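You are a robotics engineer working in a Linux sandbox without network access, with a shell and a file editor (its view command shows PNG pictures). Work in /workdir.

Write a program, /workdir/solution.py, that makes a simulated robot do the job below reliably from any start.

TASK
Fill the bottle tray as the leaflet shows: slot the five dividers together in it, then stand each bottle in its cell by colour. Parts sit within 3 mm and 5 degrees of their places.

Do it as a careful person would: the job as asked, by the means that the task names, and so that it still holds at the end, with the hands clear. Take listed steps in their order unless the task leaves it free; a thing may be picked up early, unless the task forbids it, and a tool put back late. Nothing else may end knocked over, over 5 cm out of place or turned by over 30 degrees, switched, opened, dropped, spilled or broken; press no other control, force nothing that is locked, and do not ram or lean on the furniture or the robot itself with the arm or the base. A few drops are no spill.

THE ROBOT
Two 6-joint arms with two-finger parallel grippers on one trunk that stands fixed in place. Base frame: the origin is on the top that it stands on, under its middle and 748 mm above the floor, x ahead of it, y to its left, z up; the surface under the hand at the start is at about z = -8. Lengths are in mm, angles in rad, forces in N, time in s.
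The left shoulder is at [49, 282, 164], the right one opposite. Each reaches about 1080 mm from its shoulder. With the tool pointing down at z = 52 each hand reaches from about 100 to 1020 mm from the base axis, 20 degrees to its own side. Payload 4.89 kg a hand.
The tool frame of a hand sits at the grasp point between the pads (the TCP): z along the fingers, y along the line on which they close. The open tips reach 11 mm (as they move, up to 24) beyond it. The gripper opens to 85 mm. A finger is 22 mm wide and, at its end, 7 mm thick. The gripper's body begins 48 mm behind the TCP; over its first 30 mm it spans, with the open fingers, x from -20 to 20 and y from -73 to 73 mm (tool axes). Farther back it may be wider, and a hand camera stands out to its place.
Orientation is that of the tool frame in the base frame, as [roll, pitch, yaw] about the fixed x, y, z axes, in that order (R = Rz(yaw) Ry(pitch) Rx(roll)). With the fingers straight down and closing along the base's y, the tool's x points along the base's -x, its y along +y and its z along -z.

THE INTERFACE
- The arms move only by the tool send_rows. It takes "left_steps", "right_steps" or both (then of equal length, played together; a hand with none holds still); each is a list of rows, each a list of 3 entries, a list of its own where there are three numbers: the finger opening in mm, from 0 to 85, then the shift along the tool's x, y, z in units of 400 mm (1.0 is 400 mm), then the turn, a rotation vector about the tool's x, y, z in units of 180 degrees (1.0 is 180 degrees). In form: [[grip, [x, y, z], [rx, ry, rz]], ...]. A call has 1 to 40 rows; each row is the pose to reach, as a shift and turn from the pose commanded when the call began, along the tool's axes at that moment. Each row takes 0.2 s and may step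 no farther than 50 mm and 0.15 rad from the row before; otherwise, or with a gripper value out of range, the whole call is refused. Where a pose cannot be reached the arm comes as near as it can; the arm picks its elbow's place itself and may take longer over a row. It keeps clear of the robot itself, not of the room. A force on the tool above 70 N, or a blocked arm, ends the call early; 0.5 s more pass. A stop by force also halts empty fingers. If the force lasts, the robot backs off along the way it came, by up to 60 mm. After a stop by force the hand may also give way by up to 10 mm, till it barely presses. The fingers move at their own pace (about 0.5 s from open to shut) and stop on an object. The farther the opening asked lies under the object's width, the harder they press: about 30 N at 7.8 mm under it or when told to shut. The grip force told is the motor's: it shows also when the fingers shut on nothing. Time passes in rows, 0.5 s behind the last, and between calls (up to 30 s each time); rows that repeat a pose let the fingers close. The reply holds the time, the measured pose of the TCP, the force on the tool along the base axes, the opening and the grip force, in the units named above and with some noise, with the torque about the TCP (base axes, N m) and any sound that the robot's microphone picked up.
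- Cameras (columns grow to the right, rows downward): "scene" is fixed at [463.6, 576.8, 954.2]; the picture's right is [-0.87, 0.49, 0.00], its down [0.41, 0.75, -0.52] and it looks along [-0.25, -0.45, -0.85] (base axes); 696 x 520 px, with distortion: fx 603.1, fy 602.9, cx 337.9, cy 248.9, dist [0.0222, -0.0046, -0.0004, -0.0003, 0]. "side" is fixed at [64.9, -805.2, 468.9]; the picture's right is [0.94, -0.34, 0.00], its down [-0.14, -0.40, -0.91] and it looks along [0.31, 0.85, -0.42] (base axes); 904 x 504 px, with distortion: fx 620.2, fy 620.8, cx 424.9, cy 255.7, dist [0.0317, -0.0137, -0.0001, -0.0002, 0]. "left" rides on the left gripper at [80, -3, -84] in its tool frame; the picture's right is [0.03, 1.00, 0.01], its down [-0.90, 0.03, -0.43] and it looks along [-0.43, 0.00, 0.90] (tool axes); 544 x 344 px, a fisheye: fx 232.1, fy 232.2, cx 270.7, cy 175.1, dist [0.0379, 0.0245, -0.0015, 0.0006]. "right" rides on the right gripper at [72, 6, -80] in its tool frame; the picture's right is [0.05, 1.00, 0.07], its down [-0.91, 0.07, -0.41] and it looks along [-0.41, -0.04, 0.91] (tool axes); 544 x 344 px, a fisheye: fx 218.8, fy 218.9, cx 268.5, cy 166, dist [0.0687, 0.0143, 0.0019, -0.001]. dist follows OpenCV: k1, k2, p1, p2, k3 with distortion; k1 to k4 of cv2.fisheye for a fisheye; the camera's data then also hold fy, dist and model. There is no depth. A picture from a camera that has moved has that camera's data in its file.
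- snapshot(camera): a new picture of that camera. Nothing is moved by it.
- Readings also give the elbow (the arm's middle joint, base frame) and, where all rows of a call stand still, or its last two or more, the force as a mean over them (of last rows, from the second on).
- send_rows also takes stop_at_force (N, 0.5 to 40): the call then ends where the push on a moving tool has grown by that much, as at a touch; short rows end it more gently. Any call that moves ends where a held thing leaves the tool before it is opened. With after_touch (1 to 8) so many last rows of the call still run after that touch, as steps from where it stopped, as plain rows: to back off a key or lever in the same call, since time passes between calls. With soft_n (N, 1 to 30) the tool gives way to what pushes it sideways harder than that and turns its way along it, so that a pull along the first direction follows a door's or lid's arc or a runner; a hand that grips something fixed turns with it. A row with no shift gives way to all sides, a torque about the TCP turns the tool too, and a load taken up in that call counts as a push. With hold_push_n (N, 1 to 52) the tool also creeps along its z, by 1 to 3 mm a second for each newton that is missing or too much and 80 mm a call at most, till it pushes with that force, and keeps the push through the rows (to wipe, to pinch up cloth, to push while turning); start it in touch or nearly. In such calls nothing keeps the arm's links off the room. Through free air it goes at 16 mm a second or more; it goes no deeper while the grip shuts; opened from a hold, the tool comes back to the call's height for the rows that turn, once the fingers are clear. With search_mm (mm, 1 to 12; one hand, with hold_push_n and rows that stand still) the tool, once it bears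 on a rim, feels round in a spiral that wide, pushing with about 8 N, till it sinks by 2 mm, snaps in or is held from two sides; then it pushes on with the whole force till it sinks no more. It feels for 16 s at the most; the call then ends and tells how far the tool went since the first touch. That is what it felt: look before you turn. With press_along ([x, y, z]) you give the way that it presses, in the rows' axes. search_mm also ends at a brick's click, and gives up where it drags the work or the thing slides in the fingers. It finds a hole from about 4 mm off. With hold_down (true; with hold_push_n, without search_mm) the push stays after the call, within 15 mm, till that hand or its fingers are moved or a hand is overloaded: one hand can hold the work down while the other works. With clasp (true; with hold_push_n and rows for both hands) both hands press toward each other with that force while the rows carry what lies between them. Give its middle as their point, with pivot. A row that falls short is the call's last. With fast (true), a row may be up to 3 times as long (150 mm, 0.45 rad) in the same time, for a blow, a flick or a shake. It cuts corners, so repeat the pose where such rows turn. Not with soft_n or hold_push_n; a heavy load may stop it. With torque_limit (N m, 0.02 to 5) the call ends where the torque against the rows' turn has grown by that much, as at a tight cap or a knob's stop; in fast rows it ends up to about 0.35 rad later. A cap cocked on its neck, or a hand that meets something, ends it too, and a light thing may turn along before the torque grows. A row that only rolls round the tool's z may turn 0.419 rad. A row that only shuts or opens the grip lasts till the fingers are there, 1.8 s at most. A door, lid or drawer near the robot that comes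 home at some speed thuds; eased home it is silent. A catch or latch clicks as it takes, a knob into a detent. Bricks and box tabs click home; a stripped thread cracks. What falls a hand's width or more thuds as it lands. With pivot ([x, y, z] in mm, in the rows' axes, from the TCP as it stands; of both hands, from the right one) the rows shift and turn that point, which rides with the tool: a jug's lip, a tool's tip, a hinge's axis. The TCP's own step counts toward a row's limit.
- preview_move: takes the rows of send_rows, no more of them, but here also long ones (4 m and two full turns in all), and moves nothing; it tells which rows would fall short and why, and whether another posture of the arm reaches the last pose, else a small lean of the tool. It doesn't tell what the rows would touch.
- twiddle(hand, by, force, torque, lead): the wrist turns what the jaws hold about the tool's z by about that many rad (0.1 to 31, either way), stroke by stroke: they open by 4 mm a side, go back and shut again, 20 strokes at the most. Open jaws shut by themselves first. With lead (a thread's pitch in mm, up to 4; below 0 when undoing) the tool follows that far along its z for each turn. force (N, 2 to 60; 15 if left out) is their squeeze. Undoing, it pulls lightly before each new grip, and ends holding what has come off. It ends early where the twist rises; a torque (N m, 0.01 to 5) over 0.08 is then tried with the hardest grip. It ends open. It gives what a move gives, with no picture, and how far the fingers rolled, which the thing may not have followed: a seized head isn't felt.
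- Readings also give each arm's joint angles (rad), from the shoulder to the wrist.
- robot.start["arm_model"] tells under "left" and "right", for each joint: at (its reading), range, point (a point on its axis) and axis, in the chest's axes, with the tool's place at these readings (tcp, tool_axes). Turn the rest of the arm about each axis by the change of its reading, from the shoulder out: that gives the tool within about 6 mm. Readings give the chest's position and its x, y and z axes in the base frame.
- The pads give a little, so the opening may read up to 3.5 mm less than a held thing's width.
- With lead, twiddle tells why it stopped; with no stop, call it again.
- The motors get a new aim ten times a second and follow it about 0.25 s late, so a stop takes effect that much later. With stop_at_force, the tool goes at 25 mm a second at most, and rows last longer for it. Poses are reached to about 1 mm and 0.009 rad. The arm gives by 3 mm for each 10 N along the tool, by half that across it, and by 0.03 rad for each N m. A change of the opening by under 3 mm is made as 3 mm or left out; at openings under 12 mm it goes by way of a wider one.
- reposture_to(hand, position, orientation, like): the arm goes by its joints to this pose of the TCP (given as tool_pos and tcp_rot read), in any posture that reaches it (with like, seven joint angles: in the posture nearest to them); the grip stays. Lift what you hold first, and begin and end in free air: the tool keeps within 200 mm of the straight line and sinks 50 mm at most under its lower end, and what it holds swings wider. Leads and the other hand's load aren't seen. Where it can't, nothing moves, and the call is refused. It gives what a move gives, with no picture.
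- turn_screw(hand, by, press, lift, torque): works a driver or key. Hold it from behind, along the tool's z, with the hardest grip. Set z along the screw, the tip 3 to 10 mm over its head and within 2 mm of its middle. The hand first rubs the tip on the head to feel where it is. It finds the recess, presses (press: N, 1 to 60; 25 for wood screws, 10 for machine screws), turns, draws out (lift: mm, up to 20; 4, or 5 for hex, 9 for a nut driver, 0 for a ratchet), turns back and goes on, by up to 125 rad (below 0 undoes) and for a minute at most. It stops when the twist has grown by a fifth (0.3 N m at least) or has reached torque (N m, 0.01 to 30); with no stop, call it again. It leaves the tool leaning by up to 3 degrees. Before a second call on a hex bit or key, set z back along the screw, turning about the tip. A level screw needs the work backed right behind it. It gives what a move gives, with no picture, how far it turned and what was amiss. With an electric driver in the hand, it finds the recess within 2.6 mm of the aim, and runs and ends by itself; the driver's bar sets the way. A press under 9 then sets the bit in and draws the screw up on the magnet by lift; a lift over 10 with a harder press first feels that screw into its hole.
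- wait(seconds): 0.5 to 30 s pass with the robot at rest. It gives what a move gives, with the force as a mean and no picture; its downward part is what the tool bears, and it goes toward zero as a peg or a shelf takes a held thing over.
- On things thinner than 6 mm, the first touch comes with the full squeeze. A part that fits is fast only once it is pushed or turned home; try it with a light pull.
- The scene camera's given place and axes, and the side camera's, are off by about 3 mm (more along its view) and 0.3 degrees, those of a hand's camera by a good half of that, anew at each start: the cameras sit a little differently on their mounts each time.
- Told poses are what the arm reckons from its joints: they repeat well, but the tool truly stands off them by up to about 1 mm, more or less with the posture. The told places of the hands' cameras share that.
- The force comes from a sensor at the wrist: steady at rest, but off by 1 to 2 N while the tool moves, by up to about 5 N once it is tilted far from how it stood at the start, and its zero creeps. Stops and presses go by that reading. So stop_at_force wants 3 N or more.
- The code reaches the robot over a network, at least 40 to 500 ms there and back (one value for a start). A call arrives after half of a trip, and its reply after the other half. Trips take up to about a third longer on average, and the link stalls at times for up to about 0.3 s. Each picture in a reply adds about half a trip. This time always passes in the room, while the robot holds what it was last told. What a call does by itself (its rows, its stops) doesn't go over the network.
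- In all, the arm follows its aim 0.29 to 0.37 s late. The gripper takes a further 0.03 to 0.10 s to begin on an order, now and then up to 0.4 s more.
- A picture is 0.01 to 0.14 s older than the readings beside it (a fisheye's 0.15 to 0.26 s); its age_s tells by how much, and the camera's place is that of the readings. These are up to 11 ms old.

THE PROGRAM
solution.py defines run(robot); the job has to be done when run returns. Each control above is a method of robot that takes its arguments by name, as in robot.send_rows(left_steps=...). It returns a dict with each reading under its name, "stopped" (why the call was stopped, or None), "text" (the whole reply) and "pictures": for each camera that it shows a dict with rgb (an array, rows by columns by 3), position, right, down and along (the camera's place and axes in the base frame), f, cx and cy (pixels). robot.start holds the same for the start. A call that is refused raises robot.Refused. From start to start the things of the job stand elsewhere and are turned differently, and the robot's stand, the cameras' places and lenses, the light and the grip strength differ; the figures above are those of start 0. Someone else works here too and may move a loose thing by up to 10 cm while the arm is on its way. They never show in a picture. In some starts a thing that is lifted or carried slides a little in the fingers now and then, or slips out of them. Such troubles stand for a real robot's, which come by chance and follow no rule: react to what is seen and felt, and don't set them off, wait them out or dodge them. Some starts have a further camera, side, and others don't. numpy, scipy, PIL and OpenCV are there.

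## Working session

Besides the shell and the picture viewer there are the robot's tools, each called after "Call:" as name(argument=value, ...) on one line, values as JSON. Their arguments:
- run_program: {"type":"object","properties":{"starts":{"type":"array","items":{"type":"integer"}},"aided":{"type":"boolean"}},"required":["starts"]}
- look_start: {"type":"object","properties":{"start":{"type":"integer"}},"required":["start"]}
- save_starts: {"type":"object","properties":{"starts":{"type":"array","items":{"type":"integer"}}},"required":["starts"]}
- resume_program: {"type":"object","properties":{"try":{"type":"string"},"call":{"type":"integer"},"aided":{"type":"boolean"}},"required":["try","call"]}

Start 0 reads:
time_s: 0.0
left_tool_pos: [605.8, 241.1, 245.1]
left_tcp_rot: [3.14, 0.0, 3.138]
left_wrist_force: [0.0, 0.0, 0.0]
left_ft_torque: [0.0, 0.0, 0.0]
left_grip_width: 85.0
left_grip_force: 0.1
left_joint angles: [0.082, 0.185, 0.0, 1.63, 1.813, 1.573, 0.079]
left_elbow: [137.1, 406.8, 582.1]
right_tool_pos: [514.6, -223.8, 313.3]
right_tcp_rot: [-3.142, 0.0, -3.141]
right_wrist_force: [0.0, 0.0, 0.0]
right_ft_torque: [0.0, 0.0, 0.0]
right_grip_width: 85.0
right_grip_force: 0.0
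right_joint angles: [0.134, -0.031, 0.0, 1.689, 1.656, 1.571, 0.134]
right_elbow: [45.0, -415.1, 589.1]
chest position: [-0.1, -0.1, 163.9]
chest axes: [[1.0, -0.0002, 0.0], [0.0002, 1.0, 0.0], [0.0, 0.0, 1.0]]
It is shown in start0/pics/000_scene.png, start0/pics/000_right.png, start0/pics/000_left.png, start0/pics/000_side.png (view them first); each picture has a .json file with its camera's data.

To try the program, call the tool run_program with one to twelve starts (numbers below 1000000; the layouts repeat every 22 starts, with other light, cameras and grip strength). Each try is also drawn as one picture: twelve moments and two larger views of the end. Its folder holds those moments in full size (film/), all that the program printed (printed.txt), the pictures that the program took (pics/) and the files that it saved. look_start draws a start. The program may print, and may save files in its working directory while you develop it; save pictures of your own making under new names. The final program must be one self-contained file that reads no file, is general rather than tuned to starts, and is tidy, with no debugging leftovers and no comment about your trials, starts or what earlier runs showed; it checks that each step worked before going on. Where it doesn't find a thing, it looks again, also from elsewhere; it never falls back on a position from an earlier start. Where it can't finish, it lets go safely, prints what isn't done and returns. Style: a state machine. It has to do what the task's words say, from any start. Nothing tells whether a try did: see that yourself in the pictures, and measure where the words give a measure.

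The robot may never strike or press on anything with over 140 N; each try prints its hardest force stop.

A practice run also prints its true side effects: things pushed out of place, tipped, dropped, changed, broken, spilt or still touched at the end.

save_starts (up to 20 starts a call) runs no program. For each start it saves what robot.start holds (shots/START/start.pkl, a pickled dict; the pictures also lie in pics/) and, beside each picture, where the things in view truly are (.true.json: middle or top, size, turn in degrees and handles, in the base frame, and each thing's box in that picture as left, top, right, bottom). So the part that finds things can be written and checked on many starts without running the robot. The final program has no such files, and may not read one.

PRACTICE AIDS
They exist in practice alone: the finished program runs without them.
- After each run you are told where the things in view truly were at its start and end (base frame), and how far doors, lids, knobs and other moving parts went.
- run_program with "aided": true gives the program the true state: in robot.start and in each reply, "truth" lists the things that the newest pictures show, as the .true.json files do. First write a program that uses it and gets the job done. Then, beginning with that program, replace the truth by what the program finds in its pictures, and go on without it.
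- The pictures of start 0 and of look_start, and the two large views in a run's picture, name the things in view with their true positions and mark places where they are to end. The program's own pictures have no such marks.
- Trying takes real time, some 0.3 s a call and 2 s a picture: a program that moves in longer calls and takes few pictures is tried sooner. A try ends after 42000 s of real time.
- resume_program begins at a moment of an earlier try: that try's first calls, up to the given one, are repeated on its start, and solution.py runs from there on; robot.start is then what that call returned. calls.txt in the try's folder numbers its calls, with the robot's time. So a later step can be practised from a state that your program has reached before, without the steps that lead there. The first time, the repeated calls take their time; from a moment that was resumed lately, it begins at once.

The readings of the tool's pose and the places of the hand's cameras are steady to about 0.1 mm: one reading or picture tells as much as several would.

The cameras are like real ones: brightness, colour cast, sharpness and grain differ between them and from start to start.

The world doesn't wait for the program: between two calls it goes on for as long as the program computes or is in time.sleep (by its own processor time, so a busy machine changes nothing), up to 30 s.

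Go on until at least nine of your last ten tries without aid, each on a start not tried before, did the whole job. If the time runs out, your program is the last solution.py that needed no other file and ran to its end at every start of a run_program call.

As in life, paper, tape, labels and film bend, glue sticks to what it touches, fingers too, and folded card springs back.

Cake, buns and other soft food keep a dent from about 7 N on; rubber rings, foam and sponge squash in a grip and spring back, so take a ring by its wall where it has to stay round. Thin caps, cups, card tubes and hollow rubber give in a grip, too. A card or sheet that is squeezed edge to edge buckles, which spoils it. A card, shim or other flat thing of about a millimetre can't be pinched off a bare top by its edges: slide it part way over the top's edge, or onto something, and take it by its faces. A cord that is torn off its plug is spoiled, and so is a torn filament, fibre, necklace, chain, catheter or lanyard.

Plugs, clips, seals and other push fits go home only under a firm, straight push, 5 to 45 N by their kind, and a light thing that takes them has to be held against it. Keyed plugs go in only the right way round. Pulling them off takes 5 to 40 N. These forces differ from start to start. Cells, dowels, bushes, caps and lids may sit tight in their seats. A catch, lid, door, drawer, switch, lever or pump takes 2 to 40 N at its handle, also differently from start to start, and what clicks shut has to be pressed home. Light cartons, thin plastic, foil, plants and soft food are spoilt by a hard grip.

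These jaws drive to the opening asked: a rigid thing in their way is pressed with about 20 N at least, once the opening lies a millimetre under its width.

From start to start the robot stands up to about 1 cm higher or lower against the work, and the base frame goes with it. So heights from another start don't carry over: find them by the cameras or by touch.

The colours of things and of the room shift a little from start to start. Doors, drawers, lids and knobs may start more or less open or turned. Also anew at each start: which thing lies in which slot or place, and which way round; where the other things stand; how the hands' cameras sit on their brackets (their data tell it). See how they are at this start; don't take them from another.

```bash
cd /workdir; ls -laR . | head -60; cat start0/pics/*.json; nproc; free -g; python3 -c "import cv2,scipy,numpy,sys;print(cv2.__version__,scipy.__version__,numpy.__version__,sys.version)"
```

```text
.:
total 16
drwxr-xr-x  4 agent agent 4096 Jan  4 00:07 .
drwxr-xr-x 22 root  root  4096 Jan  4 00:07 ..
drwxr-xr-x  2 agent agent 4096 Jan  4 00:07 pics
drwxr-xr-x  3 agent agent 4096 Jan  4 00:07 start0

./pics:
total 8
drwxr-xr-x 2 agent agent 4096 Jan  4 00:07 .
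drwxr-xr-x 4 agent agent 4096 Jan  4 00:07 ..

./start0:
total 12
drwxr-xr-x 3 agent agent 4096 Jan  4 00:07 .
drwxr-xr-x 4 agent agent 4096 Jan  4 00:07 ..
drwxr-xr-x 2 agent agent 4096 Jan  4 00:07 pics

./start0/pics:
total 1752
drwxr-xr-x 2 agent agent   4096 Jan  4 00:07 .
drwxr-xr-x 3 agent agent   4096 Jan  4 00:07 ..
-rw-r--r-- 1 agent agent    273 Jan  1  1970 000_left.json
-rw-r--r-- 1 agent agent 276692 Jan  1  1970 000_left.png
-rw-r--r-- 1 agent agent    272 Jan  1  1970 000_right.json
-rw-r--r-- 1 agent agent 243584 Jan  1  1970 000_right.png
-rw-r--r-- 1 agent agent    275 Jan  1  1970 000_scene.json
-rw-r--r-- 1 agent agent 507942 Jan  1  1970 000_scene.png
-rw-r--r-- 1 agent agent    274 Jan  1  1970 000_side.json
-rw-r--r-- 1 agent agent 730100 Jan  1  1970 000_side.png
{"position": [525.4, 238.3, 329.0], "right": [-0.0225, 0.9997, -0.0115], "down": [0.9047, 0.0252, 0.4253], "along": [0.4255, -0.0009, -0.9049], "f": 232.1, "cx": 270.7, "cy": 175.1, "fy": 232.2, "dist": [0.0379, 0.0245, -0.0015, 0.0006], "model": "fisheye", "age_s": 0.204}{"position": [441.3, -218.0, 392.2], "right": [-0.0491, 0.9966, -0.0658], "down": [0.9101, 0.0718, 0.408], "along": [0.4113, -0.0398, -0.9106], "f": 218.8, "cx": 268.5, "cy": 166.0, "fy": 218.9, "dist": [0.0687, 0.0143, 0.0019, -0.001], "model": "fisheye", "age_s": 0.225}{"position": [463.6, 576.8, 954.2], "right": [-0.8743, 0.4854, 0.0], "down": [0.4146, 0.7468, -0.5201], "along": [-0.2524, -0.4547, -0.8541], "f": 603.1, "cx": 337.9, "cy": 248.9, "fy": 602.9, "dist": [0.0222, -0.0046, -0.0004, -0.0003, 0], "model": "radial", "age_s": 0.044}{"position": [64.9, -805.2, 468.9], "right": [0.9416, -0.3366, 0.0], "down": [-0.1419, -0.397, -0.9068], "along": [0.3052, 0.8539, -0.4216], "f": 620.2, "cx": 424.9, "cy": 255.7, "fy":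 620.8, "dist": [0.0317, -0.0137, -0.0001, -0.0002, 0], "model": "radial", "age_s": 0.063}2
               total        used        free      shared  buff/cache   available
Mem:               3           0           3           0           0           3
Swap:              0           0           0
4.12.0 1.16.1 2.3.5 3.13.15 (main, Aug  5 2026, 12:25:43) [GCC 15.3.0]
```

View /workdir/start0/pics/000_scene.png

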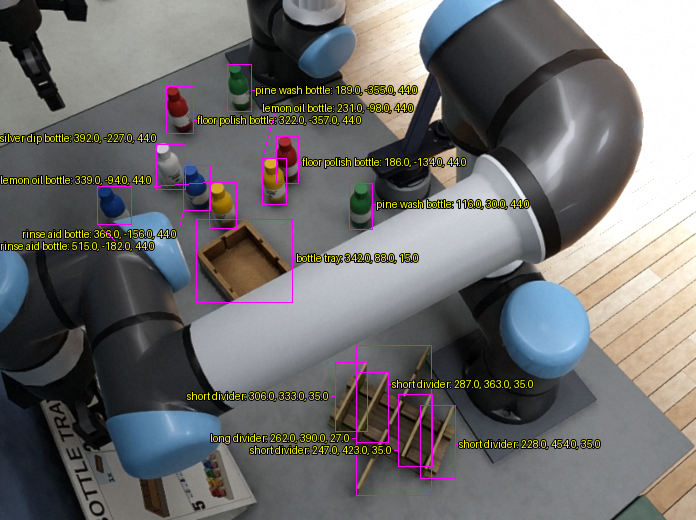

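View /workdir/start0/pics/000_right.png

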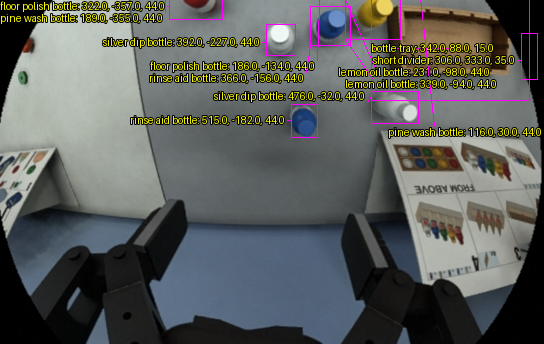

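View /workdir/start0/pics/000_left.png

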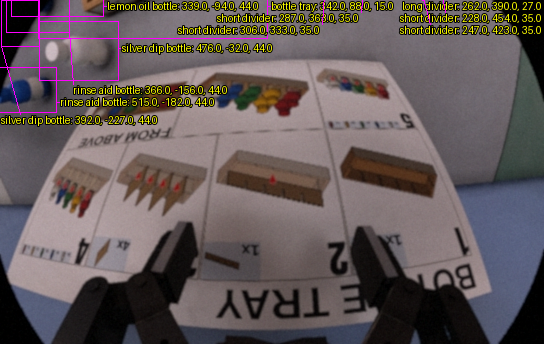

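View /workdir/start0/pics/000_side.png

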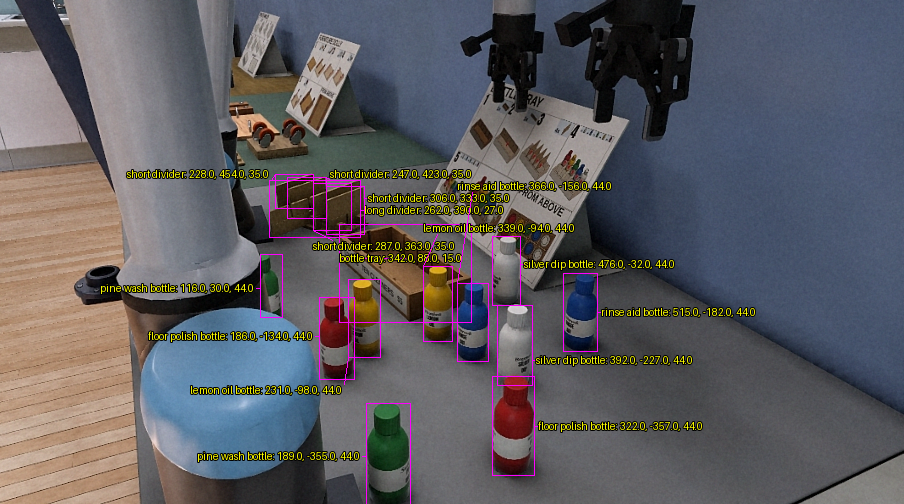

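Call:
save_starts(starts=[0,1,2,3,4,5,6,7,8,9,10,11,12,13,14,15,16,17,18,19])

```text
shots/0: start.pkl, pics/000_scene.true.json, pics/000_right.true.json, pics/000_left.true.json, pics/000_side.true.json
shots/1: start.pkl, pics/000_scene.true.json, pics/000_right.true.json, pics/000_left.true.json, pics/000_side.true.json
shots/2: start.pkl, pics/000_scene.true.json, pics/000_right.true.json, pics/000_left.true.json, pics/000_side.true.json
shots/3: start.pkl, pics/000_scene.true.json, pics/000_right.true.json, pics/000_left.true.json, pics/000_side.true.json
shots/4: start.pkl, pics/000_scene.true.json, pics/000_right.true.json, pics/000_left.true.json, pics/000_side.true.json
shots/5: start.pkl, pics/000_scene.true.json, pics/000_right.true.json, pics/000_left.true.json, pics/000_side.true.json
shots/6: start.pkl, pics/000_scene.true.json, pics/000_right.true.json, pics/000_left.true.json, pics/000_side.true.json
shots/7: start.pkl, pics/000_scene.true.json, pics/000_right.true.json, pics/000_left.true.json, pics/000_side.true.json
shots/8: start.pkl, pics/000_scene.true.json, pics/000_right.true.json, pics/000_left.true.json, pics/000_side.true.json
shots/9: start.pkl, pics/000_scene.true.json, pics/000_right.true.json, pics/000_left.true.json, pics/000_side.true.json
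shots/10: start.pkl, pics/000_scene.true.json, pics/000_right.true.json, pics/000_left.true.json, pics/000_side.true.json
shots/11: start.pkl, pics/000_scene.true.json, pics/000_right.true.json, pics/000_left.true.json, pics/000_side.true.json
shots/12: start.pkl, pics/000_scene.true.json, pics/000_right.true.json, pics/000_left.true.json, pics/000_side.true.json
shots/13: start.pkl, pics/000_scene.true.json, pics/000_right.true.json, pics/000_left.true.json, pics/000_side.true.json
shots/14: start.pkl, pics/000_scene.true.json, pics/000_right.true.json, pics/000_left.true.json, pics/000_side.true.json
shots/15: start.pkl, pics/000_scene.true.json, pics/000_right.true.json, pics/000_left.true.json, pics/000_side.true.json
shots/16: start.pkl, pics/000_scene.true.json, pics/000_right.true.json, pics/000_left.true.json, pics/000_side.true.json
shots/17: start.pkl, pics/000_scene.true.json, pics/000_right.true.json, pics/000_left.true.json, pics/000_side.true.json
shots/18: start.pkl, pics/000_scene.true.json, pics/000_right.true.json, pics/000_left.true.json, pics/000_side.true.json
start 19: the simulator could not run this start; take another
```

```bash
cd /workdir; ls shots/0 shots/0/pics; cat shots/0/pics/000_scene.true.json; echo; python3 -c "
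import pickle
d=pickle.load(open('shots/0/start.pkl','rb'))
for k,v in d.items():
    if k=='pictures':
        for c,p in v.items(): print(c,{a:(b if a!='rgb' else b.shape) for a,b in p.items()})
    else: print(k,repr(v))
"
```

```text
shots/0:
pics
start.pkl

shots/0/pics:
000_left.json
000_left.png
000_left.true.json
000_right.json
000_right.png
000_right.true.json
000_scene.json
000_scene.png
000_scene.true.json
000_side.json
000_side.png
000_side.true.json
{"time_s": 0.0, "things": [{"name": "bottle tray", "centre": [342.0, 88.0, 15.0], "size": [254.0, 110.0, 46.0], "yaw": -79.0, "tilt": 0, "foot_top_z": [-8.0, 38.0], "box": [196, 219, 292, 302]}, {"name": "long divider", "centre": [262.0, 390.0, 27.0], "size": [244.0, 4.0, 54.0], "yaw": 32.0, "tilt": 0, "foot_top_z": [0.0, 54.0], "box": [356, 345, 431, 495]}, {"name": "short divider", "centre": [228.0, 454.0, 35.0], "size": [100.0, 4.0, 70.0], "yaw": -147.0, "tilt": 0, "foot_top_z": [0.0, 70.0], "box": [420, 405, 455, 478]}, {"name": "short divider", "centre": [247.0, 423.0, 35.0], "size": [100.0, 4.0, 70.0], "yaw": -147.0, "tilt": 0, "foot_top_z": [0.0, 70.0], "box": [398, 394, 432, 466]}, {"name": "short divider", "centre": [287.0, 363.0, 35.0], "size": [100.0, 4.0, 70.0], "yaw": -147.0, "tilt": 0, "foot_top_z": [0.0, 70.0], "box": [356, 372, 388, 442]}, {"name": "short divider", "centre": [306.0, 333.0, 35.0], "size": [100.0, 4.0, 70.0], "yaw": -147.0, "tilt": 0, "foot_top_z": [0.0, 70.0], "box": [335, 362, 367, 431]}, {"name": "floor polish bottle", "centre": [186.0, -134.0, 44.0], "size": [40.0, 40.0, 104.0], "yaw": -2.0, "tilt": 0, "foot_top_z": [-8.0, 96.0], "box": [276, 136, 298, 183]}, {"name": "floor polish bottle", "centre": [322.0, -357.0, 44.0], "size": [40.0, 40.0, 104.0], "yaw": -33.0, "tilt": 0, "foot_top_z":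 [-8.0, 96.0], "box": [166, 86, 193, 133]}, {"name": "lemon oil bottle", "centre": [231.0, -98.0, 44.0], "size": [40.0, 40.0, 104.0], "yaw": 43.0, "tilt": 0, "foot_top_z": [-8.0, 96.0], "box": [262, 158, 286, 204]}, {"name": "lemon oil bottle", "centre": [339.0, -94.0, 44.0], "size": [40.0, 40.0, 104.0], "yaw": -134.0, "tilt": 0, "foot_top_z": [-8.0, 96.0], "box": [209, 182, 236, 228]}, {"name": "pine wash bottle", "centre": [116.0, 30.0, 44.0], "size": [40.0, 40.0, 104.0], "yaw": -14.0, "tilt": 0, "foot_top_z": [-8.0, 96.0], "box": [349, 183, 372, 229]}, {"name": "pine wash bottle", "centre": [189.0, -355.0, 44.0], "size": [40.0, 40.0, 104.0], "yaw": -32.0, "tilt": 0, "foot_top_z": [-8.0, 96.0], "box": [227, 64, 251, 111]}, {"name": "rinse aid bottle", "centre": [366.0, -156.0, 44.0], "size": [40.0, 40.0, 104.0], "yaw": 24.0, "tilt": 0, "foot_top_z": [-8.0, 96.0], "box": [183, 165, 210, 210]}, {"name": "rinse aid bottle", "centre": [515.0, -182.0, 44.0], "size": [40.0, 40.0, 104.0], "yaw": 11.0, "tilt": 0, "foot_top_z": [-8.0, 96.0], "box": [97, 186, 131, 224]}, {"name": "silver dip bottle", "centre": [392.0, -227.0, 44.0], "size": [40.0, 40.0, 104.0], "yaw": 101.0, "tilt": 0, "foot_top_z": [-8.0, 96.0], "box": [156, 144, 185, 189]}, {"name": "silver dip bottle", "centre": [476.0, -32.0, 44.0], "size": [40.0, 40.0, 104.0], "yaw": 4.0, "tilt": 0, "foot_top_z": [-8.0, 96.0]}]}
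stopped None
text 'time_s: 0.0\nleft_tool_pos: [605.8, 241.1, 245.1]\nleft_tcp_rot: [3.14, 0.0, 3.138]\nleft_wrist_force: [0.0, 0.0, 0.0]\nleft_ft_torque: [0.0, 0.0, 0.0]\nleft_grip_width: 85.0\nleft_grip_force: 0.1\nleft_joint angles: [0.082, 0.185, 0.0, 1.63, 1.813, 1.573, 0.079]\nleft_elbow: [137.1, 406.8, 582.1]\nright_tool_pos: [514.6, -223.8, 313.3]\nright_tcp_rot: [-3.142, 0.0, -3.141]\nright_wrist_force: [0.0, 0.0, 0.0]\nright_ft_torque: [0.0, 0.0, 0.0]\nright_grip_width: 85.0\nright_grip_force: 0.0\nright_joint angles: [0.134, -0.031, 0.0, 1.689, 1.656, 1.571, 0.134]\nright_elbow: [45.0, -415.1, 589.1]\nchest position: [-0.1, -0.1, 163.9]\nchest axes: [[1.0, -0.0002, 0.0], [0.0002, 1.0, 0.0], [0.0, 0.0, 1.0]]'
time_s 0.0
left_tool_pos [605.8, 241.1, 245.1]
left_tcp_rot [3.14, 0.0, 3.138]
left_wrist_force [0.0, 0.0, 0.0]
left_ft_torque [0.0, 0.0, 0.0]
left_grip_width 85.0
left_grip_force 0.1
left_joint angles [0.082, 0.185, 0.0, 1.63, 1.813, 1.573, 0.079]
left_elbow [137.1, 406.8, 582.1]
right_tool_pos [514.6, -223.8, 313.3]
right_tcp_rot [-3.142, 0.0, -3.141]
right_wrist_force [0.0, 0.0, 0.0]
right_ft_torque [0.0, 0.0, 0.0]
right_grip_width 85.0
right_grip_force 0.0
right_joint angles [0.134, -0.031, 0.0, 1.689, 1.656, 1.571, 0.134]
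right_elbow [45.0, -415.1, 589.1]
chest position [-0.1, -0.1, 163.9]
chest axes [[1.0, -0.0002, 0.0], [0.0002, 1.0, 0.0], [0.0, 0.0, 1.0]]
scene {'position': array([463.6, 576.8, 954.2]), 'right': array([-0.8743,  0.4854,  0.    ]), 'down': array([ 0.4146,  0.7468, -0.5201]), 'along': array([-0.2524, -0.4547, -0.8541]), 'f': 603.1, 'cx': 337.9, 'cy': 248.9, 'fy': 602.9, 'dist': array([ 0.0222, -0.0046, -0.0004, -0.0003,  0.    ]), 'model': 'radial', 'age_s': 0.044, 'rgb': (520, 696, 3)}
right {'position': array([ 441.3, -218. ,  392.2]), 'right': array([-0.0491,  0.9966, -0.0658]), 'down': array([0.9101, 0.0718, 0.408 ]), 'along': array([ 0.4113, -0.0398, -0.9106]), 'f': 218.8, 'cx': 268.5, 'cy': 166.0, 'fy': 218.9, 'dist': array([ 0.0687,  0.0143,  0.0019, -0.001 ]), 'model': 'fisheye', 'age_s': 0.225, 'rgb': (344, 544, 3)}
left {'position': array([525.4, 238.3, 329. ]), 'right': array([-0.0225,  0.9997, -0.0115]), 'down': array([0.9047, 0.0252, 0.4253]), 'along': array([ 4.255e-01, -9.000e-04, -9.049e-01]), 'f': 232.1, 'cx': 270.7, 'cy': 175.1, 'fy': 232.2, 'dist': array([ 0.0379,  0.0245, -0.0015,  0.0006]), 'model': 'fisheye', 'age_s': 0.204, 'rgb': (344, 544, 3)}
side {'position': array([  64.9, -805.2,  468.9]), 'right': array([ 0.9416, -0.3366,  0.    ]), 'down': array([-0.1419, -0.397 , -0.9068]), 'along': array([ 0.3052,  0.8539, -0.4216]), 'f': 620.2, 'cx': 424.9, 'cy': 255.7, 'fy': 620.8, 'dist': array([ 0.0317, -0.0137, -0.0001, -0.0002,  0.    ]), 'model': 'radial', 'age_s': 0.063, 'rgb': (504, 904, 3)}
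arm_model {'left': {'at': [0.08168, 0.18483, 0.0, 1.62944, 1.81392, 1.57237, 0.07924], 'range': [[-2.96706, 2.96706], [-1.65806, 1.95477], [0.0, 0.0], [0.03491, 2.86234], [-1.15192, 4.76475], [-2.96706, 2.96706], [-3.05433, 3.05433]], 'point': [[60.0, 420.0, 0.0], [48.7, 282.5, 0.0], [48.7, 282.5, 0.0], [137.3, 406.7, 417.8], [516.5, 375.6, 323.3], [506.1, 249.0, 323.3], [605.8, 241.1, 223.3]], 'axis': [[0.0, 0.0, -1.0], [0.0816, 0.9967, 0.0], [0.0, 0.0, 0.0], [0.0816, 0.9967, 0.0], [-0.0816, -0.9967, 0.0], [0.9967, -0.0816, -0.0004], [0.0002, -0.0017, 1.0]], 'slides': [False, False, False, False, False, False, False], 'tcp': [605.7, 241.3, 81.2], 'tool_axes': [[-1.0, 0.0025, 0.0002], [0.0025, 1.0, 0.0017], [-0.0002, 0.0017, -1.0]]}, 'right': {'at': [0.13422, -0.03229, 0.0, 1.68878, 1.65649, 1.57132, 0.13404], 'range': [[-2.96706, 2.96706], [-1.65806, 1.95477], [0.0, 0.0], [0.03491, 2.86234], [-1.15192, 4.76475], [-2.96706, 2.96706], [-3.05433, 3.05433]], 'point': [[60.0, -420.0, 0.0], [41.5, -283.2, 0.0], [41.5, -283.2, 0.0], [45.5, -414.9, 424.8], [432.5, -362.6, 391.2], [415.5, -236.8, 391.2], [514.6, -223.4, 291.2]], 'axis': [[0.0, 0.0, 1.0], [-0.1338, 0.991, 0.0], [0.0, 0.0, 0.0], [-0.1338, 0.991, 0.0], [0.1338, -0.991, 0.0], [-0.991, -0.1338, 0.0001], [0.0, -0.0006, -1.0]], 'slides': [False, False, False, False, False, False, False], 'tcp': [514.6, -223.5, 149.2], 'tool_axes': [[-1.0, -0.0002, 0.0], [-0.0002, 1.0, -0.0006], [0.0, -0.0006, -1.0]]}}
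```

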